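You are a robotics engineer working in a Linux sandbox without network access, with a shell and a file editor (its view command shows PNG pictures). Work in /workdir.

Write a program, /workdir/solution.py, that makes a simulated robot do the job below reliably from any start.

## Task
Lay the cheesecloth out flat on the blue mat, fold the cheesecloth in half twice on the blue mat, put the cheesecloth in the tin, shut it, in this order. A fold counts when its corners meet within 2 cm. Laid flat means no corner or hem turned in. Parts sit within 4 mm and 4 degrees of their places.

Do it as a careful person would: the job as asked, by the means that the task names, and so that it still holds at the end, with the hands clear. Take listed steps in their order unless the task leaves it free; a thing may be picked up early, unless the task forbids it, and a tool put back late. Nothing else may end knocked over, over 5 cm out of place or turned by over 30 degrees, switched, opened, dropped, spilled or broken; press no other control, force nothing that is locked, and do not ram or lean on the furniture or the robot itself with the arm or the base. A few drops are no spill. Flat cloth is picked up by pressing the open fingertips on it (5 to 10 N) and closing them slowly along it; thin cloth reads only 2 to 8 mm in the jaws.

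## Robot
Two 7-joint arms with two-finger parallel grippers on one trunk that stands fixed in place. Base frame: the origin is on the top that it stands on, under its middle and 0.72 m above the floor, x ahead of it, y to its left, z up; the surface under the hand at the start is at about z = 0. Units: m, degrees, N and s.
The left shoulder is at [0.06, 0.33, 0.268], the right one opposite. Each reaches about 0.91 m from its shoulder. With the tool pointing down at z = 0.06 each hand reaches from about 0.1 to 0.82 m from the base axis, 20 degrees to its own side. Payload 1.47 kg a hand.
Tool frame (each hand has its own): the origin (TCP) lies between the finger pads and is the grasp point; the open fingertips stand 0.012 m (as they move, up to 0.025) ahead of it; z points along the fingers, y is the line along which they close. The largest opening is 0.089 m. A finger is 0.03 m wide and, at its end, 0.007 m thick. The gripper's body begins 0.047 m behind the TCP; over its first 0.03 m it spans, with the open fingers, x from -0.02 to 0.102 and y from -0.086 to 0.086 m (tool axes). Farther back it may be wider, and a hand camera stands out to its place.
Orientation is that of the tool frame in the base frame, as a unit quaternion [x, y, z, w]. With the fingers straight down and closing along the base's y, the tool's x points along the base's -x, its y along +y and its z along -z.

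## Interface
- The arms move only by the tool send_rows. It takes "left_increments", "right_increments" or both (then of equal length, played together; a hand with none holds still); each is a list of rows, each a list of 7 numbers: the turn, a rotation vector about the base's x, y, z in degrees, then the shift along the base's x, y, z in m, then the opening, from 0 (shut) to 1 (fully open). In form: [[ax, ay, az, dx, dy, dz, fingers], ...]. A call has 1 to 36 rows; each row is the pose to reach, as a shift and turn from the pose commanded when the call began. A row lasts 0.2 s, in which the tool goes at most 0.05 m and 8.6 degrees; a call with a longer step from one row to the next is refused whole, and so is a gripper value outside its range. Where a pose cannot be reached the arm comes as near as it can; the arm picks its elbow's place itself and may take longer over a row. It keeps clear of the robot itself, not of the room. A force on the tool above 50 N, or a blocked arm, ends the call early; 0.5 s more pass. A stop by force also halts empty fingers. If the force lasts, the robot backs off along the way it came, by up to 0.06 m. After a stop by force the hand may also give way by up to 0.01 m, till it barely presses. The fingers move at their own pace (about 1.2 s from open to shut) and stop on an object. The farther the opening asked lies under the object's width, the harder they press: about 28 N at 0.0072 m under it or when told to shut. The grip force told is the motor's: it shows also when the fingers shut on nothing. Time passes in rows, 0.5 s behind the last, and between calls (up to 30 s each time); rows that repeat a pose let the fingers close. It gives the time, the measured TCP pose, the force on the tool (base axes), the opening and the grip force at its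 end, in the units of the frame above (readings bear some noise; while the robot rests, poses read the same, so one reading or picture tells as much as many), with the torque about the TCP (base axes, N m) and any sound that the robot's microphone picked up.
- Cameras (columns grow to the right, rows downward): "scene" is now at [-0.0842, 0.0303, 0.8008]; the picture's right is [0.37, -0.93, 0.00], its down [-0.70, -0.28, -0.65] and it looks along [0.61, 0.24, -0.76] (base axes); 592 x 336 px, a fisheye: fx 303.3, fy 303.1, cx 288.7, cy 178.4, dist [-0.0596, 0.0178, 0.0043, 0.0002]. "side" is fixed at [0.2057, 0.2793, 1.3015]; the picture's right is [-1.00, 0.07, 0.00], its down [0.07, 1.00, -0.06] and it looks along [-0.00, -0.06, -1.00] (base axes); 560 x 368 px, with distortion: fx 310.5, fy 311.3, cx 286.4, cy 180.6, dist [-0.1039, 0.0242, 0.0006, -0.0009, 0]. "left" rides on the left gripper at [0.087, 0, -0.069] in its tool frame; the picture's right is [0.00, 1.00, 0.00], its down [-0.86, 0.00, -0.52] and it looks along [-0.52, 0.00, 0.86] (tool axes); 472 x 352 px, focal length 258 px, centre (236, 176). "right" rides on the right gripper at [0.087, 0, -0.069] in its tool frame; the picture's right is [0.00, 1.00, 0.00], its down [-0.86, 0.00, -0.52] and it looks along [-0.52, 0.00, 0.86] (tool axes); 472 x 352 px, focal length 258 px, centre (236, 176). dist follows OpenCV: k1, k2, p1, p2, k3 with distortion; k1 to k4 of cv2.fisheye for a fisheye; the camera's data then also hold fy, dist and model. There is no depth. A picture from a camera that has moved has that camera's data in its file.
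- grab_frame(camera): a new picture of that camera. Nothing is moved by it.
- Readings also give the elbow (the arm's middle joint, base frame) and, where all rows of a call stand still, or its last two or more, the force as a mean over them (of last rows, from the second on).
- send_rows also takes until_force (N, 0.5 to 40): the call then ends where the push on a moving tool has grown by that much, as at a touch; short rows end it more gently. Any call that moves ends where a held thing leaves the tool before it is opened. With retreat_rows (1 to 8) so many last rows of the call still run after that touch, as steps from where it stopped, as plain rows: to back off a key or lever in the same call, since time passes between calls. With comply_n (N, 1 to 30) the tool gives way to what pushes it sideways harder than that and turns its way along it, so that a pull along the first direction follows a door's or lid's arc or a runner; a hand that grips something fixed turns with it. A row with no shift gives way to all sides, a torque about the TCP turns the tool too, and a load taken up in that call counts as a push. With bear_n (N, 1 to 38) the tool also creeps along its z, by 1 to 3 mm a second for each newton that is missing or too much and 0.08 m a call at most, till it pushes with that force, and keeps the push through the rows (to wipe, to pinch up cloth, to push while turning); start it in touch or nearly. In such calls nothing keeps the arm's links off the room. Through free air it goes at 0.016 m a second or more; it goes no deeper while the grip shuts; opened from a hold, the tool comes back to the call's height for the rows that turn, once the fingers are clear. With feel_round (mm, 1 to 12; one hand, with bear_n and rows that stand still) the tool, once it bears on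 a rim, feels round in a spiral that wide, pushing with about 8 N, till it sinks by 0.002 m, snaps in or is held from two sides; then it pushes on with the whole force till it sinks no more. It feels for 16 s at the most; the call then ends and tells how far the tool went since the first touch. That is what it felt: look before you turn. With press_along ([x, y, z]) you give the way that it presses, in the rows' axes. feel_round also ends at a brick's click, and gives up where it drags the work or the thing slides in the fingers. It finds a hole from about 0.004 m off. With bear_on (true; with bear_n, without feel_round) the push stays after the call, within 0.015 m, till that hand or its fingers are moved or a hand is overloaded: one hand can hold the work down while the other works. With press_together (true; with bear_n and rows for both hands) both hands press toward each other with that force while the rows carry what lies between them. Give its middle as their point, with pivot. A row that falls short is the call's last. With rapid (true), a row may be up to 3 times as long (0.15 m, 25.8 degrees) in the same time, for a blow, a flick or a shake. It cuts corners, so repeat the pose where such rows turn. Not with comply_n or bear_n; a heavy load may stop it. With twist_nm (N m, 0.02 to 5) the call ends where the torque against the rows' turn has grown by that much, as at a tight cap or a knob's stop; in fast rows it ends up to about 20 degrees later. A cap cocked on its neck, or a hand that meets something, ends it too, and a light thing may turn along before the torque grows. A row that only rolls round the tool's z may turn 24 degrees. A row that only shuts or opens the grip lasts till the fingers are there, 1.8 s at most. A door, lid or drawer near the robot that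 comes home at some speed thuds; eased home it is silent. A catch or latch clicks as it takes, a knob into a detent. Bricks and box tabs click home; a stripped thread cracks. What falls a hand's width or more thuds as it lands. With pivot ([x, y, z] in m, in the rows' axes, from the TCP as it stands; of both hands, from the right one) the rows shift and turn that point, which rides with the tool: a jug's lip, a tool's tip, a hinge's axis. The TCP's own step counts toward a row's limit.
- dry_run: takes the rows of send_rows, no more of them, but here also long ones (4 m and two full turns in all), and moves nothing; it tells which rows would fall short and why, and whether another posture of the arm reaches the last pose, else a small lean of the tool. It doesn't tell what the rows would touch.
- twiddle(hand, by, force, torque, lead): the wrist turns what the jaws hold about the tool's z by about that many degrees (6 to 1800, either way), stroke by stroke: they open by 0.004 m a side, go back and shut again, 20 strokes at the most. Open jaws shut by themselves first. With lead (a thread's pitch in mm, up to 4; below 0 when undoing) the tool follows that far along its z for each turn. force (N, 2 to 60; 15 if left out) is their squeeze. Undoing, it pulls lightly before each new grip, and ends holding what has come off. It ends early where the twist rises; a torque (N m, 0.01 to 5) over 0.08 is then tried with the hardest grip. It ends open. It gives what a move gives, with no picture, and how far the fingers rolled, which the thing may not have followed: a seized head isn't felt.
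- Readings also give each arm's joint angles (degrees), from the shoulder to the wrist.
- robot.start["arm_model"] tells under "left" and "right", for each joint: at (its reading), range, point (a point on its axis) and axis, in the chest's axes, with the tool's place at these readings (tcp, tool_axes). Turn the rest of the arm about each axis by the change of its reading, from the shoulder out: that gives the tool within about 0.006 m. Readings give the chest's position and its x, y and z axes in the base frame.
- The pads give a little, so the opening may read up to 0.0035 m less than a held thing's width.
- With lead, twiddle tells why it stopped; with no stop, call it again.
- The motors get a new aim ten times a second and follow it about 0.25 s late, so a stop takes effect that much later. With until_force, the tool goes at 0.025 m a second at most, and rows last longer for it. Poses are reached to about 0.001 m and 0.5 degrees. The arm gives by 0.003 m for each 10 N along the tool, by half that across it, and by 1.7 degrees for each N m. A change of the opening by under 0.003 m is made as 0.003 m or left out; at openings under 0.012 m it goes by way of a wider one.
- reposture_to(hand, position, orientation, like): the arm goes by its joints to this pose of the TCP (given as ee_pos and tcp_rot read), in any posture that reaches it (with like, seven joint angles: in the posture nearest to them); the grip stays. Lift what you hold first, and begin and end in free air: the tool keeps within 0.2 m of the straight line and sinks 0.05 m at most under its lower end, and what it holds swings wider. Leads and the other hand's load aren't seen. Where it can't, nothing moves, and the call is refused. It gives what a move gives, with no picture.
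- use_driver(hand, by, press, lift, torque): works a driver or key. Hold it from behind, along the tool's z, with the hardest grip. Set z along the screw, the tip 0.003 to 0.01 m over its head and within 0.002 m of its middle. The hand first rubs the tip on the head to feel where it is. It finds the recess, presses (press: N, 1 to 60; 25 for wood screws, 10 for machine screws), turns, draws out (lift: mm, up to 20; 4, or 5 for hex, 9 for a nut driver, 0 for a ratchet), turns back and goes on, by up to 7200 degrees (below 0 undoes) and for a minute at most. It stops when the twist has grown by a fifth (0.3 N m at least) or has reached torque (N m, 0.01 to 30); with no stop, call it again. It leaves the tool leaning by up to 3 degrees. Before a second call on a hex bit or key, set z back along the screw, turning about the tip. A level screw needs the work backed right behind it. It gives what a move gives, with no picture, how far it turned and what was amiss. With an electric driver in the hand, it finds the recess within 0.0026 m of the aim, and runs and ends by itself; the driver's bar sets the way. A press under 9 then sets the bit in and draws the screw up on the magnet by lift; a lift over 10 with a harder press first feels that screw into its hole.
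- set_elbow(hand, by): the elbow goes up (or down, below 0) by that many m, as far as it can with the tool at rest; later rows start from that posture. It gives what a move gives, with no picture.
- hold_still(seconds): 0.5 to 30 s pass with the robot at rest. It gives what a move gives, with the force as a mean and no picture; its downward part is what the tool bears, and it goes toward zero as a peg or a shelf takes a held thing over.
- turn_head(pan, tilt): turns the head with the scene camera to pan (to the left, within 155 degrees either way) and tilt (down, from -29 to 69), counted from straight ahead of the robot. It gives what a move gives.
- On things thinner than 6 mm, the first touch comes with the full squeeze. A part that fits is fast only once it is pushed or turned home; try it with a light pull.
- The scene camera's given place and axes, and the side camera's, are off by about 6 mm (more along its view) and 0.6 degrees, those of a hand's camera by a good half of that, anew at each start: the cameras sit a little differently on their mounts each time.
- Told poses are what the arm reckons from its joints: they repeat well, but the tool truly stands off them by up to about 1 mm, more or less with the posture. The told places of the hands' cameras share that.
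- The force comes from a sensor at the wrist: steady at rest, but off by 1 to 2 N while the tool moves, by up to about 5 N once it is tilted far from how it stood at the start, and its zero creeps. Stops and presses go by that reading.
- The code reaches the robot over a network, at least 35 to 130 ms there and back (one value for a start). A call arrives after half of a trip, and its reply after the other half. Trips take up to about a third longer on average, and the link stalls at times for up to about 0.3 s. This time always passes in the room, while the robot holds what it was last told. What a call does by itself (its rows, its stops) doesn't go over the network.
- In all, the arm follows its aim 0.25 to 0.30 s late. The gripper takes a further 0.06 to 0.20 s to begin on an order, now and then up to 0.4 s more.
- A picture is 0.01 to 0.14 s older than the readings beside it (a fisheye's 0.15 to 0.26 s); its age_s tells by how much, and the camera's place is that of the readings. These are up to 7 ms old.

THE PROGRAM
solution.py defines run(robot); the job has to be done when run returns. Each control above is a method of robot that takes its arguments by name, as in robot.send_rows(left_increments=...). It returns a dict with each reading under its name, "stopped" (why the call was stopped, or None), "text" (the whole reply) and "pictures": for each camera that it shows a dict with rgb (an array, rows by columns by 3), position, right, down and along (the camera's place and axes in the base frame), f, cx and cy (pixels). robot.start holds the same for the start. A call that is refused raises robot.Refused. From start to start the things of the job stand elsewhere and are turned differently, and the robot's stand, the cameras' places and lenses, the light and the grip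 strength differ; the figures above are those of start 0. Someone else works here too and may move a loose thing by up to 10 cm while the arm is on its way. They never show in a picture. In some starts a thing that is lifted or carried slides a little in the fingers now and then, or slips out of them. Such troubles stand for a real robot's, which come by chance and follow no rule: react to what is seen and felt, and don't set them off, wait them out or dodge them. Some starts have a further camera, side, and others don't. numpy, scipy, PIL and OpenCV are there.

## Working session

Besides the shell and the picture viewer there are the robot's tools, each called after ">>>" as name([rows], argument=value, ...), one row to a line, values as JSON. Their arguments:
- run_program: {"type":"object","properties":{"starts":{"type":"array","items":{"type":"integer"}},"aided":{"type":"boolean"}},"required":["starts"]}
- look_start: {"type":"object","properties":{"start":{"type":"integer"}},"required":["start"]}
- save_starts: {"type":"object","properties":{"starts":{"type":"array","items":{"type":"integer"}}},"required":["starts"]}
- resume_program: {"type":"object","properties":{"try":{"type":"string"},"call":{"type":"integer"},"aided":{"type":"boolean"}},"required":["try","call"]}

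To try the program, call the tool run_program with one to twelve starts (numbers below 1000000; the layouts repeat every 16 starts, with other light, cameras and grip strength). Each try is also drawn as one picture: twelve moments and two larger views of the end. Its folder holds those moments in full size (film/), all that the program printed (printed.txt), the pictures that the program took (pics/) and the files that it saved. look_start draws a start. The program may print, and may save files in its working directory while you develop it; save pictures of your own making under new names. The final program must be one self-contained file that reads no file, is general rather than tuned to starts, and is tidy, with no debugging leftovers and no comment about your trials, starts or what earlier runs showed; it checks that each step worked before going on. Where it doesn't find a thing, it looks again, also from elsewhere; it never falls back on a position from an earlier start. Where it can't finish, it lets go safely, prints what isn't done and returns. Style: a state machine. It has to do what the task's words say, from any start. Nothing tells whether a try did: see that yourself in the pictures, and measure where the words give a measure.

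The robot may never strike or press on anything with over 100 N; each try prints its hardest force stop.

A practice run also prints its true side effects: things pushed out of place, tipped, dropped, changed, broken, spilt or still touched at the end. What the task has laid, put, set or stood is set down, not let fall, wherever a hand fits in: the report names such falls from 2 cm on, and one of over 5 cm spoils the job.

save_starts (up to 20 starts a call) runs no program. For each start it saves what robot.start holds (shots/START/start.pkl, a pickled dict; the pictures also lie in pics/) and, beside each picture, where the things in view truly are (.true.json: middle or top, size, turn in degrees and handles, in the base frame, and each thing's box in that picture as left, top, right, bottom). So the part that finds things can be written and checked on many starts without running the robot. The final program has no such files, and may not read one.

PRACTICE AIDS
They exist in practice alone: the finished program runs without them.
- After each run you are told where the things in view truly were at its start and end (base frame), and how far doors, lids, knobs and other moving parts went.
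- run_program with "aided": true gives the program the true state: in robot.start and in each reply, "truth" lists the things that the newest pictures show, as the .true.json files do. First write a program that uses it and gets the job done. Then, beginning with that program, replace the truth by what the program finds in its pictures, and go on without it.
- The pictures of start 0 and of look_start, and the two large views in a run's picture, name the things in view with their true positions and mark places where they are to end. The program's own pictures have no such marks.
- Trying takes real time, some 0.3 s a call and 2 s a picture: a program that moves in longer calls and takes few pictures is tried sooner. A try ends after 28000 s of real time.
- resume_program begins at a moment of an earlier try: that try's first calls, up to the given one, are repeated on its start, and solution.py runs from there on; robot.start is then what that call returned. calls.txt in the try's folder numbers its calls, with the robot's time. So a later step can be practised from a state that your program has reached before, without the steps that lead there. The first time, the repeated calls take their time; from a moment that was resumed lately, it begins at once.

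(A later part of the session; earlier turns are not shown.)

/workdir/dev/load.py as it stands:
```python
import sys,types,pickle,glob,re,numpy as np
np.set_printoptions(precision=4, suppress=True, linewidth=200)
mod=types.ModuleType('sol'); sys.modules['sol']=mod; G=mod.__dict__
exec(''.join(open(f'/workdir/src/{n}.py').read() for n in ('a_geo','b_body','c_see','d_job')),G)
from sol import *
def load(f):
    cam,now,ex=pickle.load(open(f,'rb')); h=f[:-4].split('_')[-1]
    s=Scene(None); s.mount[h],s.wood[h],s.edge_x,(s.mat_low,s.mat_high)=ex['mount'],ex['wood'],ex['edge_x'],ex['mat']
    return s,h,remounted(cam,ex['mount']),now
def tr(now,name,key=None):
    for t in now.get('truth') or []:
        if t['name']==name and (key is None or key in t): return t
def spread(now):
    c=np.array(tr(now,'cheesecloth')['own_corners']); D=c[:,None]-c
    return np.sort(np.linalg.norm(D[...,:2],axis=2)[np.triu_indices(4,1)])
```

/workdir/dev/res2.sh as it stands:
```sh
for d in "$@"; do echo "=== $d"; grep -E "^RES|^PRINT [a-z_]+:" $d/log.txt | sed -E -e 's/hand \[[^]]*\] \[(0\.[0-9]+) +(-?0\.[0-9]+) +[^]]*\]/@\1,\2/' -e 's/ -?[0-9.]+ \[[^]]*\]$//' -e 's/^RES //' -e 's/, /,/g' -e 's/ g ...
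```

```bash
cd /workdir; sh dev/res2.sh runs/054_*
```

```text
=== runs/054_start304
strip @0.421,0.325 [[6,-1,2],[12,-296,0],[7,-298,0]] 2D 298 3D 298 g0.088
V 0
landed @0.426,0.047 [[18,21,-1],[14,51,17],[7,51,11]] 2D 53 3D 56 g0.003
prestroke @0.426,0.044 [[19,22,-2],[17,26,0],[10,36,0]] 2D 37 3D 37 g0.088
onmat @0.432,0.038 [[18,22,0],[21,12,1],[15,12,0]] 2D 28 3D 28 g0.088
PRINT stow: a layer was missed
onmat @0.426,0.055 [[18,-12,-10],[18,-10,-9],[16,-3,-10]] 2D 22 3D 24 g0.088
prestroke @0.461,0.589 [[17,10,-13],[7,16,-11],[6,14,-13]] 2D 20 3D 24 g0.088
prepress @0.491,0.59 [[-7,18,0],[-4,27,2],[-4,24,0]] 2D 27 3D 27 g0.088
final @0.493,0.591 [[-8,18,0],[-5,28,2],[-6,25,0]] 2D 28 3D 29 g0.088
PRINT take_lid: the handle was missed
final @0.493,0.591 [[-8,18,0],[-5,28,2],[-6,25,0]] 2D 28 3D 29 g0.088
PRINT shut: the lid does not go down over the rim
final @0.493,0.591 [[-8,18,0],[-5,27,2],[-6,25,0]] 2D 27 3D 28 g0.088
=== runs/054_start305
strip @0.387,0.381 [[7,-3,4],[7,-299,2],[1,-298,0]] 2D 299 3D 299 g0.088
V 1
landed @0.367,0.095 [[33,20,1],[30,51,19],[21,51,12]] 2D 59 3D 62 g0.003
prestroke @0.366,0.093 [[34,22,0],[29,31,2],[24,35,2]] 2D 42 3D 42 g0.088
onmat @0.369,0.088 [[34,22,0],[33,14,0],[27,23,2]] 2D 40 3D 40 g0.088
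prestroke @0.304,0.56 [[38,14,-4],[56,86,-2],[43,67,-4]] 2D 103 3D 103 g0.088
prepress @0.31,0.569 [[39,13,-4],[57,92,-4],[38,87,-4]] 2D 108 3D 108 g0.088
final @0.311,0.57 [[39,13,-4],[57,92,-4],[38,87,-4]] 2D 108 3D 108 g0.088
PRINT shut: the lid does not go down over the rim
=== runs/054_start306
strip @0.419,0.383 [[7,0,1],[14,-295,1],[8,-298,0]] 2D 298 3D 298 g0.088
V 0
landed @0.384,0.112 [[17,18,0],[27,52,19],[18,52,16]] 2D 59 3D 62 g0.003
prestroke @0.385,0.112 [[17,19,-3],[26,24,0],[18,29,-2]] 2D 35 3D 35 g0.088
onmat @0.389,0.107 [[16,19,0],[25,10,0],[19,37,2]] 2D 42 3D 42 g0.088
prestroke @0.411,0.625 [[-114,-37,0],[5,-2,0],[-20,9,0]] 2D 124 3D 124 g0.088
prepress @0.417,0.633 [[-119,-41,1],[9,32,0],[-20,12,0]] 2D 147 3D 147 g0.088
final @0.416,0.632 [[-118,-39,0],[11,32,-1],[-20,12,-1]] 2D 147 3D 147 g0.088
PRINT take_lid: the handle was missed
final @0.416,0.632 [[-118,-39,0],[11,32,-1],[-20,12,-1]] 2D 147 3D 147 g0.088
=== runs/054_start307
strip @0.421,0.39 [[8,-8,0],[13,-302,2],[10,-299,0]] 2D 302 3D 302 g0.088
V 1
landed @0.399,0.106 [[18,19,1],[22,49,16],[19,49,8]] 2D 54 3D 56 g0.003
prestroke @0.398,0.104 [[19,20,1],[18,26,2],[22,32,3]] 2D 39 3D 39 g0.088
onmat @0.403,0.098 [[20,20,1],[15,9,0],[25,24,2]] 2D 35 3D 35 g0.088
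prestroke @0.405,0.64 [[2,6,-8],[9,14,3],[0,12,5]] 2D 17 3D 17 g0.088
prepress @0.431,0.646 [[-2,5,-2],[4,14,-2],[-12,24,-2]] 2D 27 3D 27 g0.088
final @0.43,0.645 [[-2,5,-2],[4,13,-1],[-13,24,-2]] 2D 27 3D 27 g0.088
=== runs/054_start308
strip @0.427,0.377 [[4,-2,1],[6,-299,1],[2,-298,0]] 2D 299 3D 299 g0.088
V 0
landed @0.405,0.089 [[27,27,3],[29,50,16],[24,49,6]] 2D 58 3D 60 g0.004
prestroke @0.404,0.087 [[29,27,-1],[30,32,0],[24,47,-2]] 2D 53 3D 53 g0.088
onmat @0.414,0.082 [[27,26,2],[31,19,-2],[21,48,-1]] 2D 52 3D 52 g0.088
prestroke @0.461,0.599 [[4,27,-7],[14,41,-11],[-19,28,-9]] 2D 43 3D 45 g0.088
prepress @0.477,0.604 [[-6,31,2],[7,51,-1],[-32,30,1]] 2D 51 3D 51 g0.088
final @0.48,0.605 [[-8,32,0],[3,53,-2],[-34,31,-1]] 2D 53 3D 53 g0.088
=== runs/054_start309
strip @0.426,0.374 [[-6,-8,17],[7,-296,1],[1,-297,0]] 2D 297 3D 297 g0.088
V 1
landed @0.406,0.097 [[24,19,0],[23,52,21],[15,52,12]] 2D 57 3D 61 g0.003
prestroke @0.406,0.095 [[25,20,0],[23,32,4],[13,35,3]] 2D 39 3D 40 g0.088
onmat @0.411,0.09 [[25,20,0],[23,15,0],[14,23,3]] 2D 32 3D 32 g0.088
prestroke @0.46,0.636 [[-6,5,-1],[4,17,13],[-8,7,17]] 2D 17 3D 22 g0.088
prepress @0.479,0.642 [[-19,8,0],[-7,22,1],[-18,10,1]] 2D 23 3D 23 g0.088
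final @0.479,0.642 [[-19,9,0],[-7,22,0],[-18,11,1]] 2D 23 3D 23 g0.088
=== runs/054_start310
strip @0.425,0.325 [[5,-3,0],[6,-299,1],[2,-299,0]] 2D 299 3D 299 g0.088
V 0
landed @0.4,0.041 [[34,23,1],[35,70,17],[27,70,9]] 2D 78 3D 80 g0.003
prestroke @0.414,0.039 [[30,28,0],[26,53,-4],[13,68,-3]] 2D 69 3D 69 g0.088
PRINT assess: the cloth does not lie as it should
=== runs/054_start313
strip @0.427,0.328 [[4,0,3],[5,-297,0],[0,-298,0]] 2D 298 3D 298 g0.088
V 1
landed @0.428,0.056 [[11,13,-3],[8,49,14],[-1,50,11]] 2D 50 3D 52 g0.003
prestroke @0.426,0.048 [[11,12,-4],[10,17,1],[4,17,-1]] 2D 20 3D 20 g0.088
onmat @0.431,0.04 [[12,13,0],[12,3,1],[6,6,1]] 2D 18 3D 18 g0.088
prestroke @0.465,0.578 [[-85,-8,-4],[-8,24,2],[-10,17,-2]] 2D 85 3D 85 g0.088
prepress @0.483,0.594 [[-96,-15,-1],[-9,19,0],[-9,16,-1]] 2D 97 3D 97 g0.088
final @0.484,0.595 [[-97,-15,-1],[-9,20,0],[-9,16,-1]] 2D 98 3D 98 g0.088
=== runs/054_start316
strip @0.384,0.382 [[6,-2,0],[9,-297,0],[0,-298,0]] 2D 298 3D 298 g0.088
V 0
landed @0.374,0.102 [[14,16,2],[16,53,18],[1,53,14]] 2D 55 3D 58 g0.004
prestroke @0.378,0.103 [[13,16,-1],[13,27,0],[-2,31,-2]] 2D 31 3D 31 g0.088
onmat @0.378,0.1 [[14,17,-2],[12,15,-3],[-9,42,-2]] 2D 43 3D 43 g0.088
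prestroke @0.376,0.635 [[3,7,-15],[-9,12,-13],[-34,-3,-11]] 2D 38 3D 39 g0.088
prepress @0.388,0.643 [[-2,7,-8],[-10,17,-8],[-41,-2,-5]] 2D 41 3D 41 g0.088
final @0.388,0.643 [[-2,7,-8],[-11,17,-8],[-41,-2,-5]] 2D 41 3D 41 g0.088
=== runs/054_start317
strip @0.423,0.278 [[10,-4,2],[9,-296,1],[5,-298,0]] 2D 298 3D 298 g0.088
V 1
landed hand [0.415 0.058 0.015] [ 0.398 -0.009  0.006] [[34,24,-2],[31,67,20],[26,67,9]] 2D 74 3D 76 g0.003
prestroke hand [0.329 0.081 0.167] [ 0.398 -0.009  0.006] [[34,23,-2],[29,43,0],[27,47,0]] 2D 54 3D 54 g0.088
PRINT assess: the cloth does not lie as it should
=== runs/054_start318
strip @0.425,0.279 [[4,-6,0],[8,-298,3],[2,-299,0]] 2D 299 3D 299 g0.088
V 0
landed @0.421,0.011 [[2,10,-2],[3,40,2],[-3,27,-3]] 2D 40 3D 40 g 0.01 0.0036
prestroke @0.422,0.007 [[2,7,-3],[4,16,-4],[-3,15,-5]] 2D 16 3D 17 g0.088
onmat hand [0.326 0.077 0.167] [0.428 0.    0.01 ] [[3,8,-1],[4,8,1],[-4,7,0]] 2D 9 3D 9 g0.088
prestroke @0.462,0.552 [[3,1,0],[2,-4,13],[3,-8,3]] 2D 9 3D 14 g0.088
prepress @0.473,0.555 [[-2,4,-1],[0,-2,8],[4,-6,2]] 2D 12 3D 12 g0.088
final @0.475,0.556 [[-3,3,-1],[-1,-2,8],[4,-7,1]] 2D 12 3D 12 g0.088
=== runs/054_start319
strip @0.422,0.386 [[-3,-13,12],[11,-296,13],[7,-298,0]] 2D 298 3D 298 g0.088
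V 1
landed @0.407,0.095 [[16,41,0],[7,54,47],[14,52,13]] 2D 54 3D 72 g0.003
prestroke @0.406,0.094 [[17,42,0],[18,33,35],[18,30,2]] 2D 45 3D 51 g0.088
onmat @0.412,0.088 [[18,42,0],[24,26,27],[20,23,0]] 2D 46 3D 46 g0.088
PRINT stow: a layer was missed
```

```bash
cd /workdir; cp -r src src_054; sh dev/res2.sh runs/052_* runs/053_* | grep -v "^V"; diff src_052/d_job.py src_053/d_job.py
```

```text
=== runs/052_start270
strip @0.428,0.273 [[4,-2,1],[5,-295,5],[-1,-298,0]] 2D 298 3D 298 g0.088
scoop @0.434,0.267 [[4,-2,1],[2,-244,10],[-9,-243,4]] 2D 244 3D 244 g0.004
lifted @0.434,0.267 [[4,-2,1],[-1,-198,70],[-11,-196,64]] 2D 198 3D 210 g0.003
presmooth @0.433,0.275 [[3,0,1],[4,-2,14],[1,-4,17]] 2D 4 3D 17 g0.088
smoothed @0.449,0.291 [[4,-1,1],[5,0,8],[8,-5,16]] 2D 9 3D 19 g0.040
lifted @0.408,0.25 [[9,12,14],[9,12,30],[-11,-11,35]] 2D 30 3D 38 g0.006
held @0.456,0.544 [[9,14,11],[11,16,27],[-6,-8,37]] 2D 29 3D 38 g0.006
presmooth @0.469,0.545 [[0,22,4],[1,24,12],[-3,-7,28]] 2D 31 3D 38 g0.088
smoothed @0.477,0.578 [[1,1,1],[2,2,7],[2,-19,18]] 2D 21 3D 26 g0.040
presmooth @0.477,0.578 [[1,1,1],[2,2,7],[2,-19,18]] 2D 21 3D 26 g0.088
smoothed @0.485,0.586 [[1,1,2],[2,1,6],[3,-16,17]] 2D 17 3D 24 g0.040
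=== runs/052_start271
strip @0.422,0.387 [[9,-2,4],[12,-299,2],[7,-297,0]] 2D 299 3D 299 g0.088
scoop @0.427,0.382 [[9,-2,4],[9,-247,10],[2,-246,2]] 2D 247 3D 247 g0.004
lifted @0.427,0.382 [[9,-2,4],[5,-201,72],[-1,-200,63]] 2D 201 3D 214 g0.003
presmooth @0.427,0.381 [[9,-3,3],[9,-6,15],[-2,-21,16]] 2D 21 3D 26 g0.088
smoothed @0.431,0.382 [[8,-3,3],[9,-2,12],[-1,-15,13]] 2D 16 3D 20 g0.040
lifted @0.402,0.347 [[1,4,1],[2,3,20],[-16,-16,28]] 2D 26 3D 38 g0.005
held @0.413,0.652 [[2,4,0],[5,6,19],[-11,-12,32]] 2D 24 3D 38 g0.005
presmooth @0.407,0.659 [[9,-3,6],[6,6,18],[7,-18,30]] 2D 24 3D 36 g0.088
smoothed @0.409,0.661 [[5,4,1],[10,6,4],[9,-13,8]] 2D 19 3D 19 g0.040
presmooth @0.409,0.661 [[5,4,1],[10,6,4],[9,-13,8]] 2D 19 3D 19 g0.088
smoothed @0.412,0.663 [[6,6,2],[11,8,4],[11,-11,7]] 2D 19 3D 19 g0.039
=== runs/052_start272
strip @0.422,0.325 [[6,2,1],[9,-295,0],[-2,-299,0]] 2D 301 3D 301 g0.088
scoop @0.429,0.317 [[6,2,1],[3,-242,11],[-9,-241,5]] 2D 244 3D 244 g0.004
lifted @0.429,0.317 [[6,2,1],[0,-196,72],[-12,-195,66]] 2D 198 3D 210 g0.003
presmooth @0.432,0.313 [[6,1,2],[-2,2,16],[-11,1,16]] 2D 17 3D 22 g0.088
smoothed @0.433,0.312 [[6,1,2],[-1,4,13],[-10,4,13]] 2D 16 3D 20 g0.040
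lifted @0.397,0.277 [[5,2,-1],[-4,-6,25],[-11,-12,26]] 2D 21 3D 34 g0.004
held @0.458,0.597 [[4,2,-2],[-2,-3,25],[-9,-10,27]] 2D 18 3D 34 g0.004
presmooth @0.474,0.596 [[-7,10,0],[-9,10,19],[-15,1,25]] 2D 15 3D 29 g0.088
smoothed @0.481,0.601 [[-7,11,0],[-11,13,14],[-15,10,16]] 2D 18 3D 24 g0.040
presmooth @0.481,0.601 [[-7,11,0],[-11,13,14],[-15,10,16]] 2D 18 3D 24 g0.088
smoothed @0.49,0.612 [[-7,11,-1],[-11,13,11],[-12,11,13]] 2D 17 3D 21 g0.041
=== runs/052_start273
strip @0.389,0.38 [[1,-1,2],[5,-295,6],[-1,-297,0]] 2D 297 3D 297 g0.088
scoop @0.397,0.374 [[0,-1,2],[-1,-244,10],[-12,-243,2]] 2D 244 3D 244 g0.006
lifted @0.397,0.374 [[0,-1,2],[-4,-199,72],[-15,-197,64]] 2D 199 3D 212 g0.003
presmooth @0.397,0.371 [[1,-1,1],[1,0,12],[-4,-11,16]] 2D 12 3D 20 g0.088
smoothed @0.402,0.374 [[1,-2,1],[0,1,10],[-3,-8,14]] 2D 9 3D 16 g0.040
lifted @0.362,0.335 [[7,7,18],[6,10,23],[0,1,28]] 2D 12 3D 28 g0.006
held @0.36,0.647 [[8,9,17],[8,13,21],[3,4,28]] 2D 15 3D 28 g0.006
presmooth @0.374,0.65 [[1,-1,2],[2,5,7],[-2,-2,14]] 2D 8 3D 14 g0.088
smoothed @0.376,0.656 [[1,-1,2],[5,2,3],[5,-5,4]] 2D 7 3D 8 g0.040
presmooth @0.376,0.656 [[1,-1,2],[5,2,3],[5,-5,4]] 2D 7 3D 8 g0.088
smoothed @0.377,0.657 [[0,1,2],[4,3,3],[4,-4,4]] 2D 7 3D 7 g0.041
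=== runs/052_start274
strip @0.42,0.39 [[9,-4,1],[13,-300,1],[7,-299,0]] 2D 300 3D 300 g0.088
scoop @0.426,0.384 [[9,-4,1],[8,-246,4],[3,-246,1]] 2D 246 3D 246 g0.007
lifted @0.426,0.384 [[9,-4,1],[6,-201,69],[0,-200,63]] 2D 201 3D 213 g0.003
presmooth @0.427,0.381 [[9,-4,2],[9,-4,17],[3,-19,15]] 2D 19 3D 24 g0.088
smoothed @0.431,0.383 [[9,-4,1],[9,-1,11],[8,-15,10]] 2D 17 3D 20 g0.040
lifted @0.401,0.346 [[4,2,3],[4,2,20],[-6,-8,20]] 2D 14 3D 22 g0.004
held @0.407,0.648 [[4,3,2],[6,5,19],[-2,-6,21]] 2D 14 3D 22 g0.003
presmooth @0.416,0.648 [[1,3,6],[-3,13,20],[-4,-1,29]] 2D 14 3D 29 g0.088
smoothed @0.426,0.654 [[-5,13,2],[-7,18,10],[-8,3,19]] 2D 19 3D 22 g0.040
presmooth @0.426,0.654 [[-5,13,2],[-7,18,10],[-8,3,19]] 2D 19 3D 22 g0.088
smoothed @0.433,0.664 [[-6,12,1],[-8,17,10],[-7,5,15]] 2D 19 3D 21 g0.040
=== runs/052_start275
PRINT assess: the cloth does not lie as it should
=== runs/052_start276
strip @0.429,0.37 [[4,3,1],[5,-295,0],[-4,-297,0]] 2D 300 3D 300 g0.088
scoop @0.435,0.364 [[5,3,1],[3,-242,9],[-7,-242,1]] 2D 245 3D 245 g0.005
lifted @0.435,0.364 [[5,3,1],[0,-197,70],[-9,-195,62]] 2D 200 3D 212 g0.003
presmooth @0.436,0.362 [[4,3,2],[3,0,15],[-1,-10,15]] 2D 14 3D 19 g0.088
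smoothed @0.441,0.366 [[4,3,2],[4,2,13],[2,-5,10]] 2D 8 3D 14 g0.041
lifted @0.409,0.335 [[3,1,-3],[-4,-7,23],[-16,-18,27]] 2D 27 3D 40 g0.004
held @0.464,0.653 [[3,0,-3],[-1,-4,24],[-11,-15,31]] 2D 21 3D 40 g0.004
presmooth @0.477,0.64 [[-3,9,1],[-9,7,26],[-16,1,37]] 2D 16 3D 40 g0.088
smoothed @0.483,0.649 [[1,9,0],[-8,23,9],[-2,7,16]] 2D 24 3D 26 g0.040
presmooth @0.483,0.649 [[1,9,0],[-8,23,9],[-2,7,16]] 2D 24 3D 26 g0.088
smoothed @0.488,0.653 [[2,9,0],[-5,25,4],[2,12,6]] 2D 25 3D 26 g0.040
=== runs/052_start278
strip @0.423,0.329 [[9,-4,0],[11,-299,1],[6,-298,0]] 2D 299 3D 299 g0.088
scoop @0.429,0.323 [[8,-4,0],[9,-244,9],[1,-243,1]] 2D 244 3D 244 g0.003
lifted @0.429,0.323 [[8,-4,0],[6,-199,70],[-2,-198,62]] 2D 199 3D 211 g0.003
presmooth @0.429,0.324 [[8,-4,0],[9,-8,18],[5,-26,16]] 2D 26 3D 31 g0.088
smoothed @0.43,0.324 [[9,-3,0],[11,-3,13],[9,-23,12]] 2D 25 3D 27 g0.040
lifted @0.396,0.281 [[5,7,6],[-4,-10,35],[0,-5,23]] 2D 19 3D 37 g0.007
held @0.455,0.594 [[6,8,4],[1,-6,36],[3,-3,23]] 2D 15 3D 37 g0.007
presmooth @0.461,0.611 [[0,4,0],[2,-4,22],[3,-14,15]] 2D 18 3D 24 g0.088
smoothed @0.468,0.619 [[0,6,1],[2,0,17],[3,-13,13]] 2D 19 3D 23 g0.040
presmooth @0.468,0.619 [[0,6,1],[2,0,17],[3,-13,13]] 2D 19 3D 23 g0.088
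smoothed @0.475,0.627 [[0,6,1],[1,2,16],[4,-11,11]] 2D 17 3D 20 g0.040
=== runs/052_start279
strip @0.426,0.383 [[5,-3,1],[7,-296,1],[3,-299,0]] 2D 299 3D 299 g0.088
scoop @0.43,0.378 [[5,-3,1],[4,-245,10],[0,-243,2]] 2D 245 3D 245 g0.004
lifted @0.43,0.378 [[5,-3,1],[1,-200,71],[-3,-198,63]] 2D 200 3D 212 g0.003
presmooth @0.431,0.378 [[5,-3,1],[-2,-2,14],[-3,-17,14]] 2D 17 3D 22 g0.088
smoothed @0.435,0.38 [[5,-2,1],[-1,0,13],[-2,-14,11]] 2D 14 3D 18 g0.040
lifted @0.407,0.345 [[1,3,5],[-7,-9,23],[-9,-12,22]] 2D 18 3D 27 g0.006
held @0.415,0.651 [[2,5,4],[-4,-5,24],[-6,-9,25]] 2D 16 3D 27 g0.006
presmooth @0.423,0.649 [[2,2,1],[-6,4,17],[-5,-5,13]] 2D 10 3D 18 g0.088
smoothed @0.434,0.686 [[-1,4,1],[-10,7,9],[9,-37,60]] 2D 48 3D 73 g0.039
presmooth @0.432,0.69 [[0,3,2],[-7,3,12],[20,-20,31]] 2D 35 3D 42 g0.088
smoothed @0.442,0.698 [[1,2,2],[-6,4,11],[18,-31,23]] 2D 42 3D 44 g0.041
=== runs/052_start281
strip @0.425,0.325 [[7,-4,6],[7,-297,0],[1,-299,0]] 2D 299 3D 299 g0.088
scoop @0.429,0.319 [[7,-5,6],[6,-247,10],[-3,-246,2]] 2D 247 3D 247 g0.003
lifted @0.429,0.319 [[7,-5,6],[4,-201,71],[-6,-200,63]] 2D 201 3D 213 g0.003
presmooth @0.432,0.316 [[6,-3,5],[6,-10,20],[-2,-20,17]] 2D 20 3D 26 g0.088
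smoothed @0.435,0.317 [[7,-2,4],[6,-7,16],[2,-14,11]] 2D 14 3D 18 g0.040
lifted @0.404,0.28 [[0,0,20],[-4,-6,34],[-9,-12,25]] 2D 15 3D 35 g0.004
held @0.459,0.599 [[3,2,20],[1,-2,34],[-5,-10,27]] 2D 14 3D 34 g0.004
presmooth @0.457,0.6 [[11,3,6],[13,4,18],[10,-9,16]] 2D 14 3D 23 g0.088
smoothed @0.454,0.607 [[23,2,0],[22,5,10],[21,-8,6]] 2D 23 3D 25 g0.041
presmooth @0.454,0.607 [[23,2,0],[22,5,10],[21,-8,6]] 2D 23 3D 25 g0.088
smoothed @0.464,0.633 [[24,6,0],[23,9,10],[23,-15,94]] 2D 27 3D 98 g0.041
=== runs/052_start283
PRINT assess: the cloth does not lie as it should
=== runs/052_start284
strip @0.377,0.384 [[13,-4,1],[17,-300,2],[8,-299,0]] 2D 300 3D 300 g0.088
scoop @0.382,0.378 [[13,-4,2],[15,-246,8],[3,-246,1]] 2D 246 3D 247 g0.006
lifted @0.382,0.378 [[13,-4,1],[11,-201,70],[-1,-200,62]] 2D 201 3D 213 g0.003
presmooth @0.382,0.377 [[13,-4,0],[17,-7,17],[8,-27,15]] 2D 28 3D 32 g0.088
smoothed @0.388,0.38 [[13,-3,0],[18,-2,10],[11,-22,11]] 2D 25 3D 27 g0.040
lifted @0.357,0.334 [[15,10,15],[16,11,32],[2,-2,30]] 2D 19 3D 37 g0.006
held @0.352,0.643 [[16,12,11],[19,14,27],[5,1,30]] 2D 24 3D 36 g0.006
presmooth @0.357,0.64 [[14,15,11],[16,20,22],[13,-4,21]] 2D 26 3D 34 g0.088
smoothed @0.38,0.65 [[1,23,0],[5,26,8],[8,6,10]] 2D 26 3D 28 g0.040
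presmooth @0.38,0.65 [[1,23,0],[5,26,8],[8,6,10]] 2D 26 3D 28 g0.088
smoothed @0.38,0.655 [[2,21,2],[5,25,8],[7,3,12]] 2D 25 3D 27 g0.040
=== runs/053_start288
strip @0.423,0.303 [[6,21,-3],[10,-271,-1],[4,-269,-3]] 2D 292 3D 292 g0.088
presmooth @0.422,0.393 [[1,22,-1],[-4,20,26],[7,-28,25]] 2D 50 3D 57 g0.088
smoothed @0.423,0.389 [[3,26,-3],[-2,30,10],[5,-19,29]] 2D 49 3D 55 g0.040
PRINT assess: the cloth does not lie as it should
=== runs/053_start289
PRINT assess: the cloth does not lie as it should
=== runs/053_start290
strip @0.428,0.38 [[5,-1,2],[5,-296,3],[-1,-298,0]] 2D 298 3D 298 g0.088
presmooth @0.43,0.381 [[4,1,2],[6,3,13],[3,-10,17]] 2D 13 3D 20 g0.088
smoothed @0.432,0.383 [[4,1,2],[7,5,10],[6,-8,17]] 2D 13 3D 20 g0.040
held @0.407,0.643 [[9,9,13],[15,14,19],[6,10,29]] 2D 21 3D 31 g0.006
released @0.416,0.635 [[5,13,12],[7,25,10],[4,19,30]] 2D 26 3D 36 g0.070
press @0.425,0.65 [[-3,5,0],[-5,18,0],[-1,5,7]] 2D 19 3D 19 g 0.0 0.0884
spread @0.428,0.646 [[-2,6,0],[-3,19,0],[-3,7,8]] 2D 19 3D 19 g0.048
mid @0.438,0.656 [[-2,7,0],[-3,19,5],[-2,8,11]] 2D 19 3D 20 g0.039
stroke @0.435,0.653 [[-2,6,0],[-3,19,0],[-1,9,7]] 2D 19 3D 19 g0.036
final @0.435,0.653 [[-2,6,0],[-3,19,0],[-1,9,7]] 2D 19 3D 19 g0.036
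=== runs/053_start291
strip @0.419,0.385 [[8,-7,0],[10,-299,7],[5,-299,0]] 2D 299 3D 299 g0.088
presmooth @0.423,0.394 [[12,-6,0],[11,-5,18],[2,-27,19]] 2D 27 3D 33 g0.088
smoothed @0.425,0.393 [[11,-5,0],[12,25,7],[-2,-5,15]] 2D 33 3D 34 g 0.04 0.0884
PRINT assess: the cloth does not lie as it should
=== runs/053_start292
strip @0.426,0.378 [[4,-1,1],[5,-298,2],[1,-298,0]] 2D 298 3D 298 g0.088
presmooth @0.433,0.372 [[6,-1,1],[0,6,17],[-1,-9,15]] 2D 15 3D 18 g0.088
smoothed @0.438,0.376 [[6,-1,1],[0,10,12],[0,-5,13]] 2D 15 3D 17 g0.040
held @0.447,0.635 [[13,16,12],[16,19,16],[12,11,31]] 2D 25 3D 35 g0.004
released @0.445,0.638 [[17,11,9],[19,22,14],[21,9,23]] 2D 29 3D 32 g0.071
mid @0.468,0.66 [[3,7,1],[7,14,4],[11,-1,4]] 2D 16 3D 16 g0.038
stroke @0.465,0.657 [[2,6,0],[6,13,5],[10,-3,7]] 2D 16 3D 17 g0.036
spread @0.466,0.657 [[2,5,0],[6,13,4],[8,-4,8]] 2D 17 3D 18 g0.049
press @0.465,0.657 [[2,5,0],[7,14,5],[9,-4,8]] 2D 18 3D 18 g 0.0 0.0887
final @0.465,0.657 [[2,5,0],[7,14,5],[9,-4,8]] 2D 18 3D 18 g 0.0 0.0887
=== runs/053_start293
PRINT assess: the cloth does not lie as it should
=== runs/053_start294
strip @0.425,0.326 [[6,-2,0],[9,-297,5],[2,-298,0]] 2D 298 3D 298 g0.088
presmooth @0.429,0.328 [[6,-2,0],[8,3,16],[1,-11,14]] 2D 16 3D 18 g0.088
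smoothed @0.433,0.33 [[5,-2,0],[8,10,9],[-1,-8,12]] 2D 20 3D 20 g0.041
held @0.458,0.598 [[2,2,11],[2,1,30],[-6,-9,20]] 2D 14 3D 30 g0.005
released @0.462,0.598 [[0,6,2],[-6,17,13],[-5,-1,16]] 2D 18 3D 22 g0.071
spread @0.469,0.584 [[2,11,0],[-4,24,5],[-1,4,8]] 2D 24 3D 25 g0.048
mid @0.479,0.594 [[2,12,0],[-4,26,5],[-1,13,6]] 2D 26 3D 27 g0.039
stroke @0.474,0.589 [[2,12,0],[-3,27,4],[-1,12,7]] 2D 27 3D 27 g0.037
press @0.473,0.588 [[2,13,0],[-3,28,4],[0,12,7]] 2D 28 3D 28 g 0.0 0.0884
final @0.473,0.588 [[2,13,0],[-3,28,4],[0,12,7]] 2D 28 3D 28 g 0.0 0.0884
=== runs/053_start295
PRINT assess: the cloth does not lie as it should
=== runs/053_start297
strip @0.424,0.329 [[8,-3,1],[10,-299,1],[4,-297,0]] 2D 299 3D 299 g0.088
presmooth @0.417,0.382 [[8,0,0],[0,24,7],[11,-6,9]] 2D 32 3D 32 g0.088
smoothed @0.417,0.383 [[9,-1,0],[0,25,3],[10,-2,6]] 2D 29 3D 29 g0.040
held @0.408,0.389 [[0,-4,9],[6,7,30],[1,-6,17]] 2D 14 3D 31 g0.004
PRINT stow: a layer was missed
PRINT stow: the cloth is not where it was
PRINT stow: the cloth is not where it was
PRINT stow: the cloth is not where it was
PRINT stow: the cloth is not where it was
PRINT stow: the cloth is not where it was
PRINT stow: the cloth is not where it was
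PRINT stow: the cloth is not where it was
PRINT stow: the cloth is not where it was
PRINT stow: the cloth is not where it was
PRINT stow: the cloth is not where it was
PRINT stow: the cloth is not where it was
PRINT stow: the cloth is not where it was
PRINT stow: the cloth is not where it was
PRINT stow: the cloth is not where it was
PRINT stow: the cloth is not where it was
PRINT stow: the cloth is not where it was
PRINT stow: the cloth is not where it was
PRINT stow: the cloth is not where it was
=== runs/053_start299
PRINT take_side_corner: the cloth has not opened out
=== runs/053_start301
strip @0.427,0.274 [[3,0,3],[6,-295,4],[0,-297,0]] 2D 297 3D 297 g0.088
presmooth @0.436,0.267 [[3,-1,2],[0,8,14],[-5,-7,13]] 2D 16 3D 16 g0.088
smoothed @0.44,0.27 [[4,-1,2],[0,10,13],[-2,-4,11]] 2D 14 3D 16 g0.041
held @0.41,0.541 [[4,11,9],[4,11,21],[-3,4,34]] 2D 12 3D 34 g0.003
released @0.409,0.55 [[2,5,1],[-2,15,11],[-1,4,21]] 2D 15 3D 21 g0.070
mid @0.418,0.567 [[2,5,1],[-7,12,11],[-2,4,10]] 2D 14 3D 18 g0.037
stroke @0.415,0.565 [[1,4,1],[-4,13,12],[-2,2,14]] 2D 14 3D 18 g0.036
spread @0.412,0.568 [[1,4,1],[-4,14,9],[-3,0,13]] 2D 15 3D 17 g0.048
press @0.411,0.568 [[2,4,1],[-3,14,8],[-3,-1,12]] 2D 15 3D 16 g 0.0 0.0888
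final @0.411,0.568 [[2,4,1],[-3,14,8],[-3,-1,12]] 2D 15 3D 16 g 0.0 0.0888
PRINT take_lid: the handle was missed
final @0.411,0.568 [[2,4,1],[-3,14,8],[-3,-1,12]] 2D 15 3D 16 g0.088
=== runs/053_start302
strip @0.424,0.273 [[7,-2,2],[7,-296,7],[-2,-298,0]] 2D 298 3D 298 g0.088
presmooth @0.431,0.266 [[7,-2,1],[2,8,10],[-3,-12,15]] 2D 21 3D 21 g0.088
smoothed @0.439,0.271 [[7,-1,1],[2,9,8],[-3,-9,12]] 2D 19 3D 19 g0.040
held @0.452,0.542 [[6,5,1],[13,13,15],[4,-1,19]] 2D 18 3D 24 g0.004
released @0.462,0.55 [[1,3,0],[5,12,14],[6,-12,14]] 2D 24 3D 24 g0.071
press @0.462,0.555 [[0,5,1],[6,10,6],[10,-15,5]] 2D 25 3D 25 g 0.0 0.0888
spread @0.463,0.553 [[0,7,1],[6,11,6],[17,-18,6]] 2D 31 3D 31 g0.048
mid @0.473,0.561 [[-1,7,1],[6,11,3],[16,-16,3]] 2D 29 3D 29 g0.038
stroke @0.467,0.557 [[0,8,0],[7,13,7],[17,-14,7]] 2D 29 3D 29 g0.037
final @0.467,0.557 [[0,8,0],[7,13,7],[17,-14,7]] 2D 29 3D 29 g0.037
PRINT shut: stopped in row 7 (left hand): the held thing left the tool; the commanded pose is now the measured one
final @0.467,0.557 [[0,8,0],[7,13,7],[17,-14,7]] 2D 29 3D 29 g0.088
PRINT shut: stopped in row 4 (left hand): the held thing left the tool; the commanded pose is now the measured one
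final @0.467,0.557 [[0,8,0],[7,13,7],[17,-14,7]] 2D 29 3D 29 g0.088
456c456
<         if abs(span - HEM_SPAN) > 0.025:
---
>         if abs(span - HEM_SPAN) > 0.03:
491c491
<         middles = {h: tips[far] + direction(tips[near] - tips[far]) * 0.1485 for h, near, far in (('left', 0, 3), ('right', 1, 2))}
---
>         middles = {h: tips[far] + direction(tips[near] - tips[far]) * 0.147 for h, near, far in (('left', 0, 3), ('right', 1, 2))}
520c520
<         flap = (STRIP_TAKE + 0.001 + curled) * along
---
>         flap = (STRIP_TAKE - 0.005 + curled) * along
```

```bash
cd /workdir/dev; cat t41.py; python3 t42.py | head -14; for s in 288 297 291 292; do echo == $s; grep "fold_twice" ../runs/053_start$s/moves.txt | grep send_rows | tail -6 | sed -E 's/J\[[^]]*\]//g' | cut -c1-240; done
```

```text
import glob,re,numpy as np
# drag of the packet in the second fold: bottom tip before and after
for d in sorted(glob.glob('/workdir/runs/0[45][0-9]_*')):
    L=open(d+'/log.txt').read().split('\n'); last=None
    for i,l in enumerate(L):
        m=re.match(r'[\d.]+ pic \d+ (\w+) own (\[\[.*\]\])',l)
        if not m: continue
        st,o=m.group(1),np.array(eval(m.group(2)))
        if last is not None and last[0]=='fold_twice' and st in('flatten','assess') and last[1][:,2].max()>0.07:
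            k=np.argsort(last[1][:,2]); lo=k[:2]; hi=k[2:]
            dr=(o[lo]-last[1][lo]).mean(0)*1e3; base=o[lo].mean(0)
            print(d[-12:],st,'drag',dr[:2].round(),'tops',((o[hi]-base)*1e3).round().astype(int).tolist())
        last=st,o
[[0.0601 0.33   0.2679]
 [0.0601 0.33   0.2679]
 [0.0073 0.3501 0.5555]
 [0.0555 0.3318 0.5656]
 [0.329  0.2272 0.3717]
 [0.329  0.2272 0.3717]
 [0.3999 0.2001 0.2747]]
ok   0.147 37,44 forearm 0.162 room 0.068 JL[-12, -3, 0, 146, -1, 41, -11] JR[73, 50, 0, 74, -11, 32, -99]
ok   0.155 38,44 forearm 0.174 room 0.071 JL[1, -6, 0, 147, 17, 45, -11] JR[71, 32, 0, 99, -15, 34, -98]
ok   0.151 38,44 forearm 0.171 room 0.070 JL[16, -5, 0, 142, 15, 45, 5] JR[67, 18, 0, 115, -16, 35, -101]
ok   0.140 38,43 forearm 0.157 room 0.058 JL[33, 14, 0, 136, -14, 36, 44] JR[62, 22, 0, 131, -32, 14, -88]
turn 0
   0.42 0 0.27 0.150 40,44 forearm 0.174 room 0.064 JL[34, -4, 0, 110, 2, 78, 33] JR[62, -12, 0, 123, -9, 56, -113]
   0.42 0.05 0.2 0.148 39,44 forearm 0.171 room 0.064 JL[29, -7, 0, 125, 2, 66, 28] JR[65, 0, 0, 122, -12, 46, -108]
== 288
179.6 +2.1 send_rows move<carry<fold_twice | l [0.4132 0.2236 0.078 ] -180 [ -4. -12.] g3.1  F[-1.2, 0.1, -0.5] | r [0.299  0.2239 0.0823] -0 [13. 12.] g3.9  F[0.9, -0.6, 0.1]
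181.7 +2.1 send_rows move<carry<fold_twice | l [0.4166 0.2696 0.0175] -180 [-3. -0.] g3.1  F[-2.8, 0.5, 6.9] | r [0.3012 0.271  0.0199] -1 [13. 15.] g3.9  F[2.2, -0.9, 0.3]
183.3 +1.6 send_rows fold_twice | l [0.4139 0.2898 0.0128] -180 [-4.  4.] g40.0  F[-0.3, -0.7, -0.4] | r [0.2987 0.2898 0.0299] 0 [13. 20.] g39.5  F[-0.4, -0.9, 0.3]
185.7 +2.4 send_rows fold_twice | l [0.4158 0.3538 0.0128] -180 [-4.  4.] g40.0  F[0.0, -0.4, 0.4] | r [0.2985 0.3538 0.0293] -0 [13. 22.] g39.5  F[-0.4, -1.0, 0.1]
186.8 +1.1 send_rows fold_twice | l [0.4139 0.3485 0.0602] -180 [-4. -0.] g40.0  F[0.1, 0.0, -0.3] | r [0.3003 0.3471 0.0775] -0 [13. 22.] g39.5  F[-0.1, -0.8, 0.1]
188.6 +1.8 send_rows move<fold_twice | r [0.3004 0.0972 0.1175] -0 [13. 22.] g39.5  F[-0.2, -0.7, 0.1]
== 297
185.5 +2.1 send_rows move<carry<fold_twice | l [0.4161 0.2291 0.0779] -181 [ -4. -12.] g3.5  F[-0.8, 0.2, 0.0] | r [0.3051 0.2299 0.0831] -1 [13. 12.] g4.1  F[1.2, 0.3, 0.0]
187.7 +2.2 send_rows move<carry<fold_twice | l [0.4174 0.274  0.0139] -180 [-4. -0.] g3.5  F[-0.8, 0.1, 1.0] | r [0.3065 0.2751 0.02  ] -0 [13. 15.] g4.1  F[0.5, 0.3, 2.3]
189.3 +1.6 send_rows fold_twice | l [0.4171 0.2956 0.0155] -180 [-4.  4.] g40.3  F[0.1, 0.1, 0.3] | r [0.3057 0.2943 0.0297] -0 [13. 20.] g40.3  F[0.1, 0.1, 0.1]
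191.5 +2.2 send_rows fold_twice | l [0.4181 0.3564 0.0133] -180 [-4.  4.] g40.3  F[0.3, 0.0, 0.5] | r [0.3053 0.356  0.0293] -0 [13. 22.] g40.3  F[0.1, 0.0, 0.3]
193.3 +1.8 send_rows fold_twice | l [0.4178 0.3505 0.0596] -181 [-4.  0.] g40.3  F[0.2, 0.3, 0.1] | r [0.3059 0.3497 0.0765] -0 [13. 22.] g40.3  F[0.0, 0.1, 0.1]
196.0 +2.7 send_rows move<fold_twice | r [0.3058 0.1004 0.118 ] -0 [13. 22.] g40.3  F[0.1, -0.1, 0.0]
== 291
232.9 +2.2 send_rows move<carry<fold_twice | l [0.4148 0.2855 0.0777] -180 [ -4. -12.] g3.6  F[-0.6, 0.4, 0.1] | r [0.3036 0.2852 0.0821] 0 [13. 12.] g3.6  F[1.2, -0.4, -0.9]
235.1 +2.2 send_rows move<carry<fold_twice | l [0.4191 0.3318 0.0146] -180 [-4. -0.] g3.6  F[-0.1, 0.2, 0.4] | r [0.3083 0.3325 0.0194] 0 [13. 15.] g3.6  F[0.6, -0.2, -0.2]
236.8 +1.7 send_rows fold_twice | l [0.4191 0.3534 0.0148] -179 [-4.  4.] g40.3  F[0.6, 0.0, 0.1] | r [0.3075 0.3516 0.03  ] -0 [13. 20.] g40.3  F[0.3, -0.2, -0.8]
239.0 +2.2 send_rows fold_twice | l [0.4187 0.4147 0.0135] -180 [-4.  4.] g40.3  F[0.1, 0.5, -0.1] | r [0.3074 0.4123 0.0298] -0 [13. 22.] g40.3  F[-0.2, -0.5, -0.6]
240.2 +1.2 send_rows fold_twice | l [0.419  0.4083 0.0603] -180 [-4. -0.] g40.3  F[0.2, 0.3, 0.1] | r [0.307  0.4064 0.0768] 0 [13. 22.] g40.3  F[-0.1, -0.3, -0.7]
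242.1 +1.9 send_rows move<fold_twice | r [0.3071 0.1569 0.1174] 0 [13. 22.] g40.3  F[-0.2, -0.5, -0.7]
== 292
180.5 +2.2 send_rows move<carry<fold_twice | l [0.4161 0.2793 0.0777] -180 [ -4. -12.] g3.6  F[-0.3, 0.5, 0.0] | r [0.3036 0.28   0.0822] -0 [13. 12.] g4.0  F[0.9, -0.3, 0.0]
182.7 +2.2 send_rows move<carry<fold_twice | l [0.4206 0.3234 0.0162] -181 [-3. -0.] g3.6  F[-1.0, 0.2, 4.4] | r [0.308  0.3244 0.0198] -0 [13. 15.] g4.0  F[1.2, -0.3, 0.0]
184.4 +1.7 send_rows fold_twice | l [0.4198 0.3441 0.0134] -180 [-4.  4.] g39.5  F[0.5, 0.3, -0.2] | r [0.3059 0.343  0.0304] 0 [13. 20.] g40.5  F[0.5, 0.3, -0.1]
186.6 +2.2 send_rows fold_twice | l [0.4202 0.4055 0.0136] -180 [-4.  4.] g39.5  F[0.2, 0.2, -0.1] | r [0.3076 0.4049 0.0301] -0 [13. 22.] g40.5  F[0.3, 0.0, -0.2]
187.7 +1.1 send_rows fold_twice | l [0.4203 0.3986 0.0597] -181 [-4.  0.] g39.5  F[0.3, 0.4, -0.2] | r [0.3059 0.3987 0.0762] 0 [13. 22.] g40.5  F[0.6, 0.2, -0.2]
189.7 +2.0 send_rows move<fold_twice | r [0.3069 0.1489 0.1165] -0 [13. 22.] g40.5  F[0.7, 0.0, 0.0]
```

```bash
cd /workdir/dev; python3 t41.py | grep -v "^054"; grep -n "flap = \|target + 0.012\|at(landing, 0.014" ../src_04[89]/d_job.py ../src_05[012]/d_job.py | cut -c1-220
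```

```text
041_start183 assess drag [2. 0.] tops [[-11, 12, 1], [5, 22, 5]]
042_start159 assess drag [ 2. -3.] tops [[43, -24, 10], [43, -12, 0]]
042_start178 assess drag [ -3. -15.] tops [[-41, 132, 2], [39, 32, 2]]
042_start181 assess drag [ 7. -6.] tops [[5, 9, -1], [7, 12, 0]]
042_start181 assess drag [  1. -22.] tops [[-11, 17, 3], [3, 10, 1]]
042_start192 assess drag [ 1. -3.] tops [[-5, 29, -1], [6, 4, 0]]
042_start192 assess drag [  8. -12.] tops [[-18, 106, 21], [46, 31, 2]]
042_start195 assess drag [ 5. -9.] tops [[-5, 3, 3], [2, 7, 6]]
042_start196 assess drag [ 1. -3.] tops [[-4, 31, 3], [3, 6, 4]]
042_start196 assess drag [  5. -16.] tops [[-50, 96, 7], [36, 27, 8]]
042_start198 assess drag [ 4. -7.] tops [[-14, -1, 2], [-4, 3, 3]]
042_start201 assess drag [ 11. -11.] tops [[-18, 100, 1], [22, 40, 6]]
042_start201 assess drag [  2. -14.] tops [[2, 40, -4], [12, 17, 4]]
042_start205 assess drag [  4. -12.] tops [[-11, 28, 2], [4, 3, 0]]
042_start206 assess drag [ 6. -1.] tops [[-11, 28, 0], [2, 5, 1]]
042_start206 assess drag [ 7. -5.] tops [[-8, 3, 1], [1, 6, 0]]
043_start208 assess drag [4. 1.] tops [[8, -2, 16], [17, 11, 12]]
043_start209 assess drag [ 1. 46.] tops [[9, 12, 15], [5, 26, 0]]
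043_start210 assess drag [ 2. -1.] tops [[-1, -4, 15], [6, 9, 14]]
043_start211 assess drag [-3. -2.] tops [[8, 9, 32], [19, 32, 2]]
043_start212 assess drag [2. 0.] tops [[-5, -25, 18], [12, 2, 14]]
043_start212 assess drag [10.  8.] tops [[-1, -10, 20], [4, -2, 11]]
043_start213 assess drag [-3.  9.] tops [[6, 8, 14], [4, 26, 4]]
043_start214 assess drag [ 1. 29.] tops [[9, 14, 13], [-12, 7, 15]]
043_start215 assess drag [-1. -1.] tops [[4, 1, 15], [14, 12, 6]]
043_start216 assess drag [ 1. -1.] tops [[2, 3, 16], [6, 18, 8]]
043_start217 assess drag [-3. 22.] tops [[-4, 8, 20], [5, 21, 10]]
043_start219 assess drag [ 1. -1.] tops [[3, 4, 16], [12, 18, 6]]
049_start221 assess drag [8. 3.] tops [[4, 11, 13], [-18, -10, 4]]
049_start221 assess drag [1. 3.] tops [[17, 2, 9], [16, 5, 6]]
049_start222 assess drag [6. 8.] tops [[1, -8, 5], [5, 6, 6]]
049_start223 assess drag [7. 1.] tops [[8, 2, 10], [16, -6, 18]]
049_start224 assess drag [8. 4.] tops [[3, -6, 4], [6, 0, 3]]
049_start225 assess drag [ 2. -4.] tops [[3, -3, 8], [3, 2, 7]]
049_start225 assess drag [8. 1.] tops [[2, -7, 8], [5, 2, 1]]
049_start227 assess drag [ 1. 35.] tops [[15, 5, 15], [11, 24, 8]]
049_start227 assess drag [ 6. 18.] tops [[-3, 2, 19], [11, 23, 5]]
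049_start228 assess drag [ 5. 24.] tops [[-3, 11, 16], [4, 13, 1]]
049_start229 assess drag [10.  9.] tops [[-5, -16, 5], [4, -1, 12]]
049_start230 assess drag [9. 7.] tops [[3, -9, 6], [3, 8, 9]]
049_start231 assess drag [ 5. -3.] tops [[-6, -3, 5], [4, 1, 3]]
049_start232 assess drag [10.  6.] tops [[0, -14, 4], [2, -2, 8]]
049_start232 assess drag [-1. 65.] tops [[17, -37, 26], [21, -2, -1]]
050_start240 assess drag [ 3. 10.] tops [[8, -1, 12], [1, 11, 10]]
050_start241 assess drag [1. 1.] tops [[4, -5, 16], [2, 3, 6]]
050_start242 assess drag [ 6. 13.] tops [[6, 28, 2], [11, 5, 12]]
050_start243 assess drag [ 5. 16.] tops [[9, 27, 8], [4, 34, 3]]
050_start244 assess drag [10.  9.] tops [[14, 1, 13], [7, 10, 8]]
050_start246 assess drag [9. 3.] tops [[4, -11, 12], [4, 4, 10]]
050_start247 assess drag [8. 0.] tops [[7, -3, 12], [11, 14, 7]]
050_start249 assess drag [10. 12.] tops [[2, 5, 16], [2, 12, 14]]
050_start253 assess drag [11.  1.] tops [[6, -4, 12], [13, 7, 8]]
050_start254 assess drag [14.  7.] tops [[-2, -4, 16], [4, 7, 13]]
051_start256 assess drag [22. 24.] tops [[10, -5, 10], [4, 11, 11]]
051_start257 assess drag [29. 36.] tops [[1, -2, 10], [6, 11, 4]]
051_start258 assess drag [29. 18.] tops [[2, -18, 6], [5, 18, 6]]
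051_start259 assess drag [21. 16.] tops [[4, -5, 10], [2, 8, 11]]
051_start260 assess drag [27. 22.] tops [[-9, 6, 12], [3, 15, 7]]
051_start261 assess drag [33. 21.] tops [[0, -1, 10], [-1, 11, 8]]
051_start263 assess drag [14. 63.] tops [[-2, -1, 10], [-1, 11, 14]]
051_start264 assess drag [15. 15.] tops [[-6, -3, 11], [3, 13, 10]]
051_start266 assess drag [38. 20.] tops [[2, 7, 13], [7, 9, 3]]
051_start268 assess drag [ 7. -4.] tops [[3, -4, 8], [2, 7, 12]]
052_start270 flatten drag [-2.  9.] tops [[-1, -4, 16], [3, -2, 13]]
052_start271 flatten drag [ 0. -1.] tops [[-7, -20, 14], [5, -5, 14]]
052_start272 flatten drag [ 3. -5.] tops [[-14, 1, 15], [-5, 2, 15]]
052_start273 flatten drag [ 1. -3.] tops [[-5, -11, 16], [1, 1, 12]]
052_start274 flatten drag [ 1. -3.] tops [[-2, -17, 14], [5, -2, 16]]
052_start276 flatten drag [ 1. -2.] tops [[-3, -12, 14], [1, -2, 14]]
052_start278 flatten drag [0. 1.] tops [[1, -24, 16], [5, -6, 18]]
052_start279 flatten drag [1. 0.] tops [[-6, -16, 13], [-5, -1, 13]]
052_start281 flatten drag [ 3. -2.] tops [[-5, -19, 15], [3, -9, 18]]
052_start284 flatten drag [ 0. -1.] tops [[2, -25, 15], [11, -5, 17]]
053_start288 flatten drag [-8. 96.] tops [[7, -39, 26], [-5, 9, 26]]
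053_start290 flatten drag [-4.  8.] tops [[1, -11, 16], [4, 3, 12]]
053_start291 flatten drag [-1. 14.] tops [[-4, -24, 19], [5, -2, 18]]
053_start292 flatten drag [2. 1.] tops [[-4, -9, 14], [-3, 7, 16]]
053_start294 flatten drag [-3. 10.] tops [[-2, -10, 14], [5, 4, 16]]
053_start297 flatten drag [-10.  58.] tops [[7, -6, 9], [-4, 24, 7]]
053_start301 flatten drag [2. 0.] tops [[-7, -7, 12], [-2, 9, 13]]
053_start302 flatten drag [0. 0.] tops [[-7, -11, 14], [-2, 9, 10]]
../src_048/d_job.py:501:        fingers.carry(at(landing - 0.01 * along, 0.04, -8, 14), at(landing, 0.014, 0, 15), speed=0.08, wait=1)
../src_048/d_job.py:502:        body.play({h: [at(landing, 0.014, 9 * o, 15 + 11 * o, o)[h] for o in openings] for h in HANDS}, dict.fromkeys(HANDS, openings))
../src_048/d_job.py:503:        body.move(at(target + 0.012 * onward, 0.012, 4, 22, 0.45), speed=0.04)
../src_049/d_job.py:495:        ahead, flap = unit(heading(along) - 90), (STRIP_TAKE + 0.002) * along
../src_049/d_job.py:518:        fingers.carry(at(landing - 0.01 * along, 0.04, -8, 14), at(landing, 0.014, 0, 15), speed=0.08, wait=1)
../src_049/d_job.py:519:        body.play({h: [at(landing, 0.014, 9 * o, 15 + 11 * o, o)[h] for o in openings] for h in HANDS}, dict.fromkeys(HANDS, openings))
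../src_049/d_job.py:520:        body.move(at(target + 0.012 * along, 0.012, 4, 22, 0.45), speed=0.04)
../src_049/d_job.py:523:        fingers.smooth(target + 0.012 * ahead, direction(along + ahead), 30)
../src_050/d_job.py:505:        ahead, flap = unit(heading(along) - 90), (STRIP_TAKE - 0.003) * along
../src_050/d_job.py:528:        fingers.carry(at(landing - 0.01 * along, 0.04, -8, 14), at(landing, 0.014, 0, 15), speed=0.08, wait=1)
../src_050/d_job.py:529:        body.play({h: [at(landing, 0.014, 9 * o, 15 + 11 * o, o)[h] for o in openings] for h in HANDS}, dict.fromkeys(HANDS, openings))
../src_050/d_job.py:530:        body.move(at(target + 0.012 * along, 0.012, 4, 22, 0.45), speed=0.04)
../src_050/d_job.py:533:        fingers.smooth(target + 0.012 * ahead, direction(along + ahead))
../src_051/d_job.py:521:        flap = (STRIP_TAKE - 0.003 + curled) * along
../src_051/d_job.py:541:        fingers.carry(at(landing - 0.01 * along, 0.04, -8, 14), at(landing, 0.014, 0, 15), speed=0.08, wait=1)
../src_051/d_job.py:542:        body.play({h: [at(landing, 0.014, 9 * o, 15 + 11 * o, o)[h] for o in openings] for h in HANDS}, dict.fromkeys(HANDS, openings))
../src_051/d_job.py:543:        body.play(body.route(at(target + 0.012 * along, 0.012, 4, 22, 0.45), 0.04, 38))
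../src_052/d_job.py:520:        flap = (STRIP_TAKE + 0.001 + curled) * along
../src_052/d_job.py:540:        fingers.carry(at(landing - 0.01 * along, 0.04, -8, 14), at(landing, 0.014, 0, 15), speed=0.08, wait=1)
../src_052/d_job.py:541:        body.play({h: [at(landing, 0.014, 9 * o, 15 + 11 * o, o)[h] for o in openings] for h in HANDS}, dict.fromkeys(HANDS, openings))
../src_052/d_job.py:542:        body.play(body.route(at(target + 0.012 * along, 0.012, 4, 22, 0.45), 0.04, 38))
```

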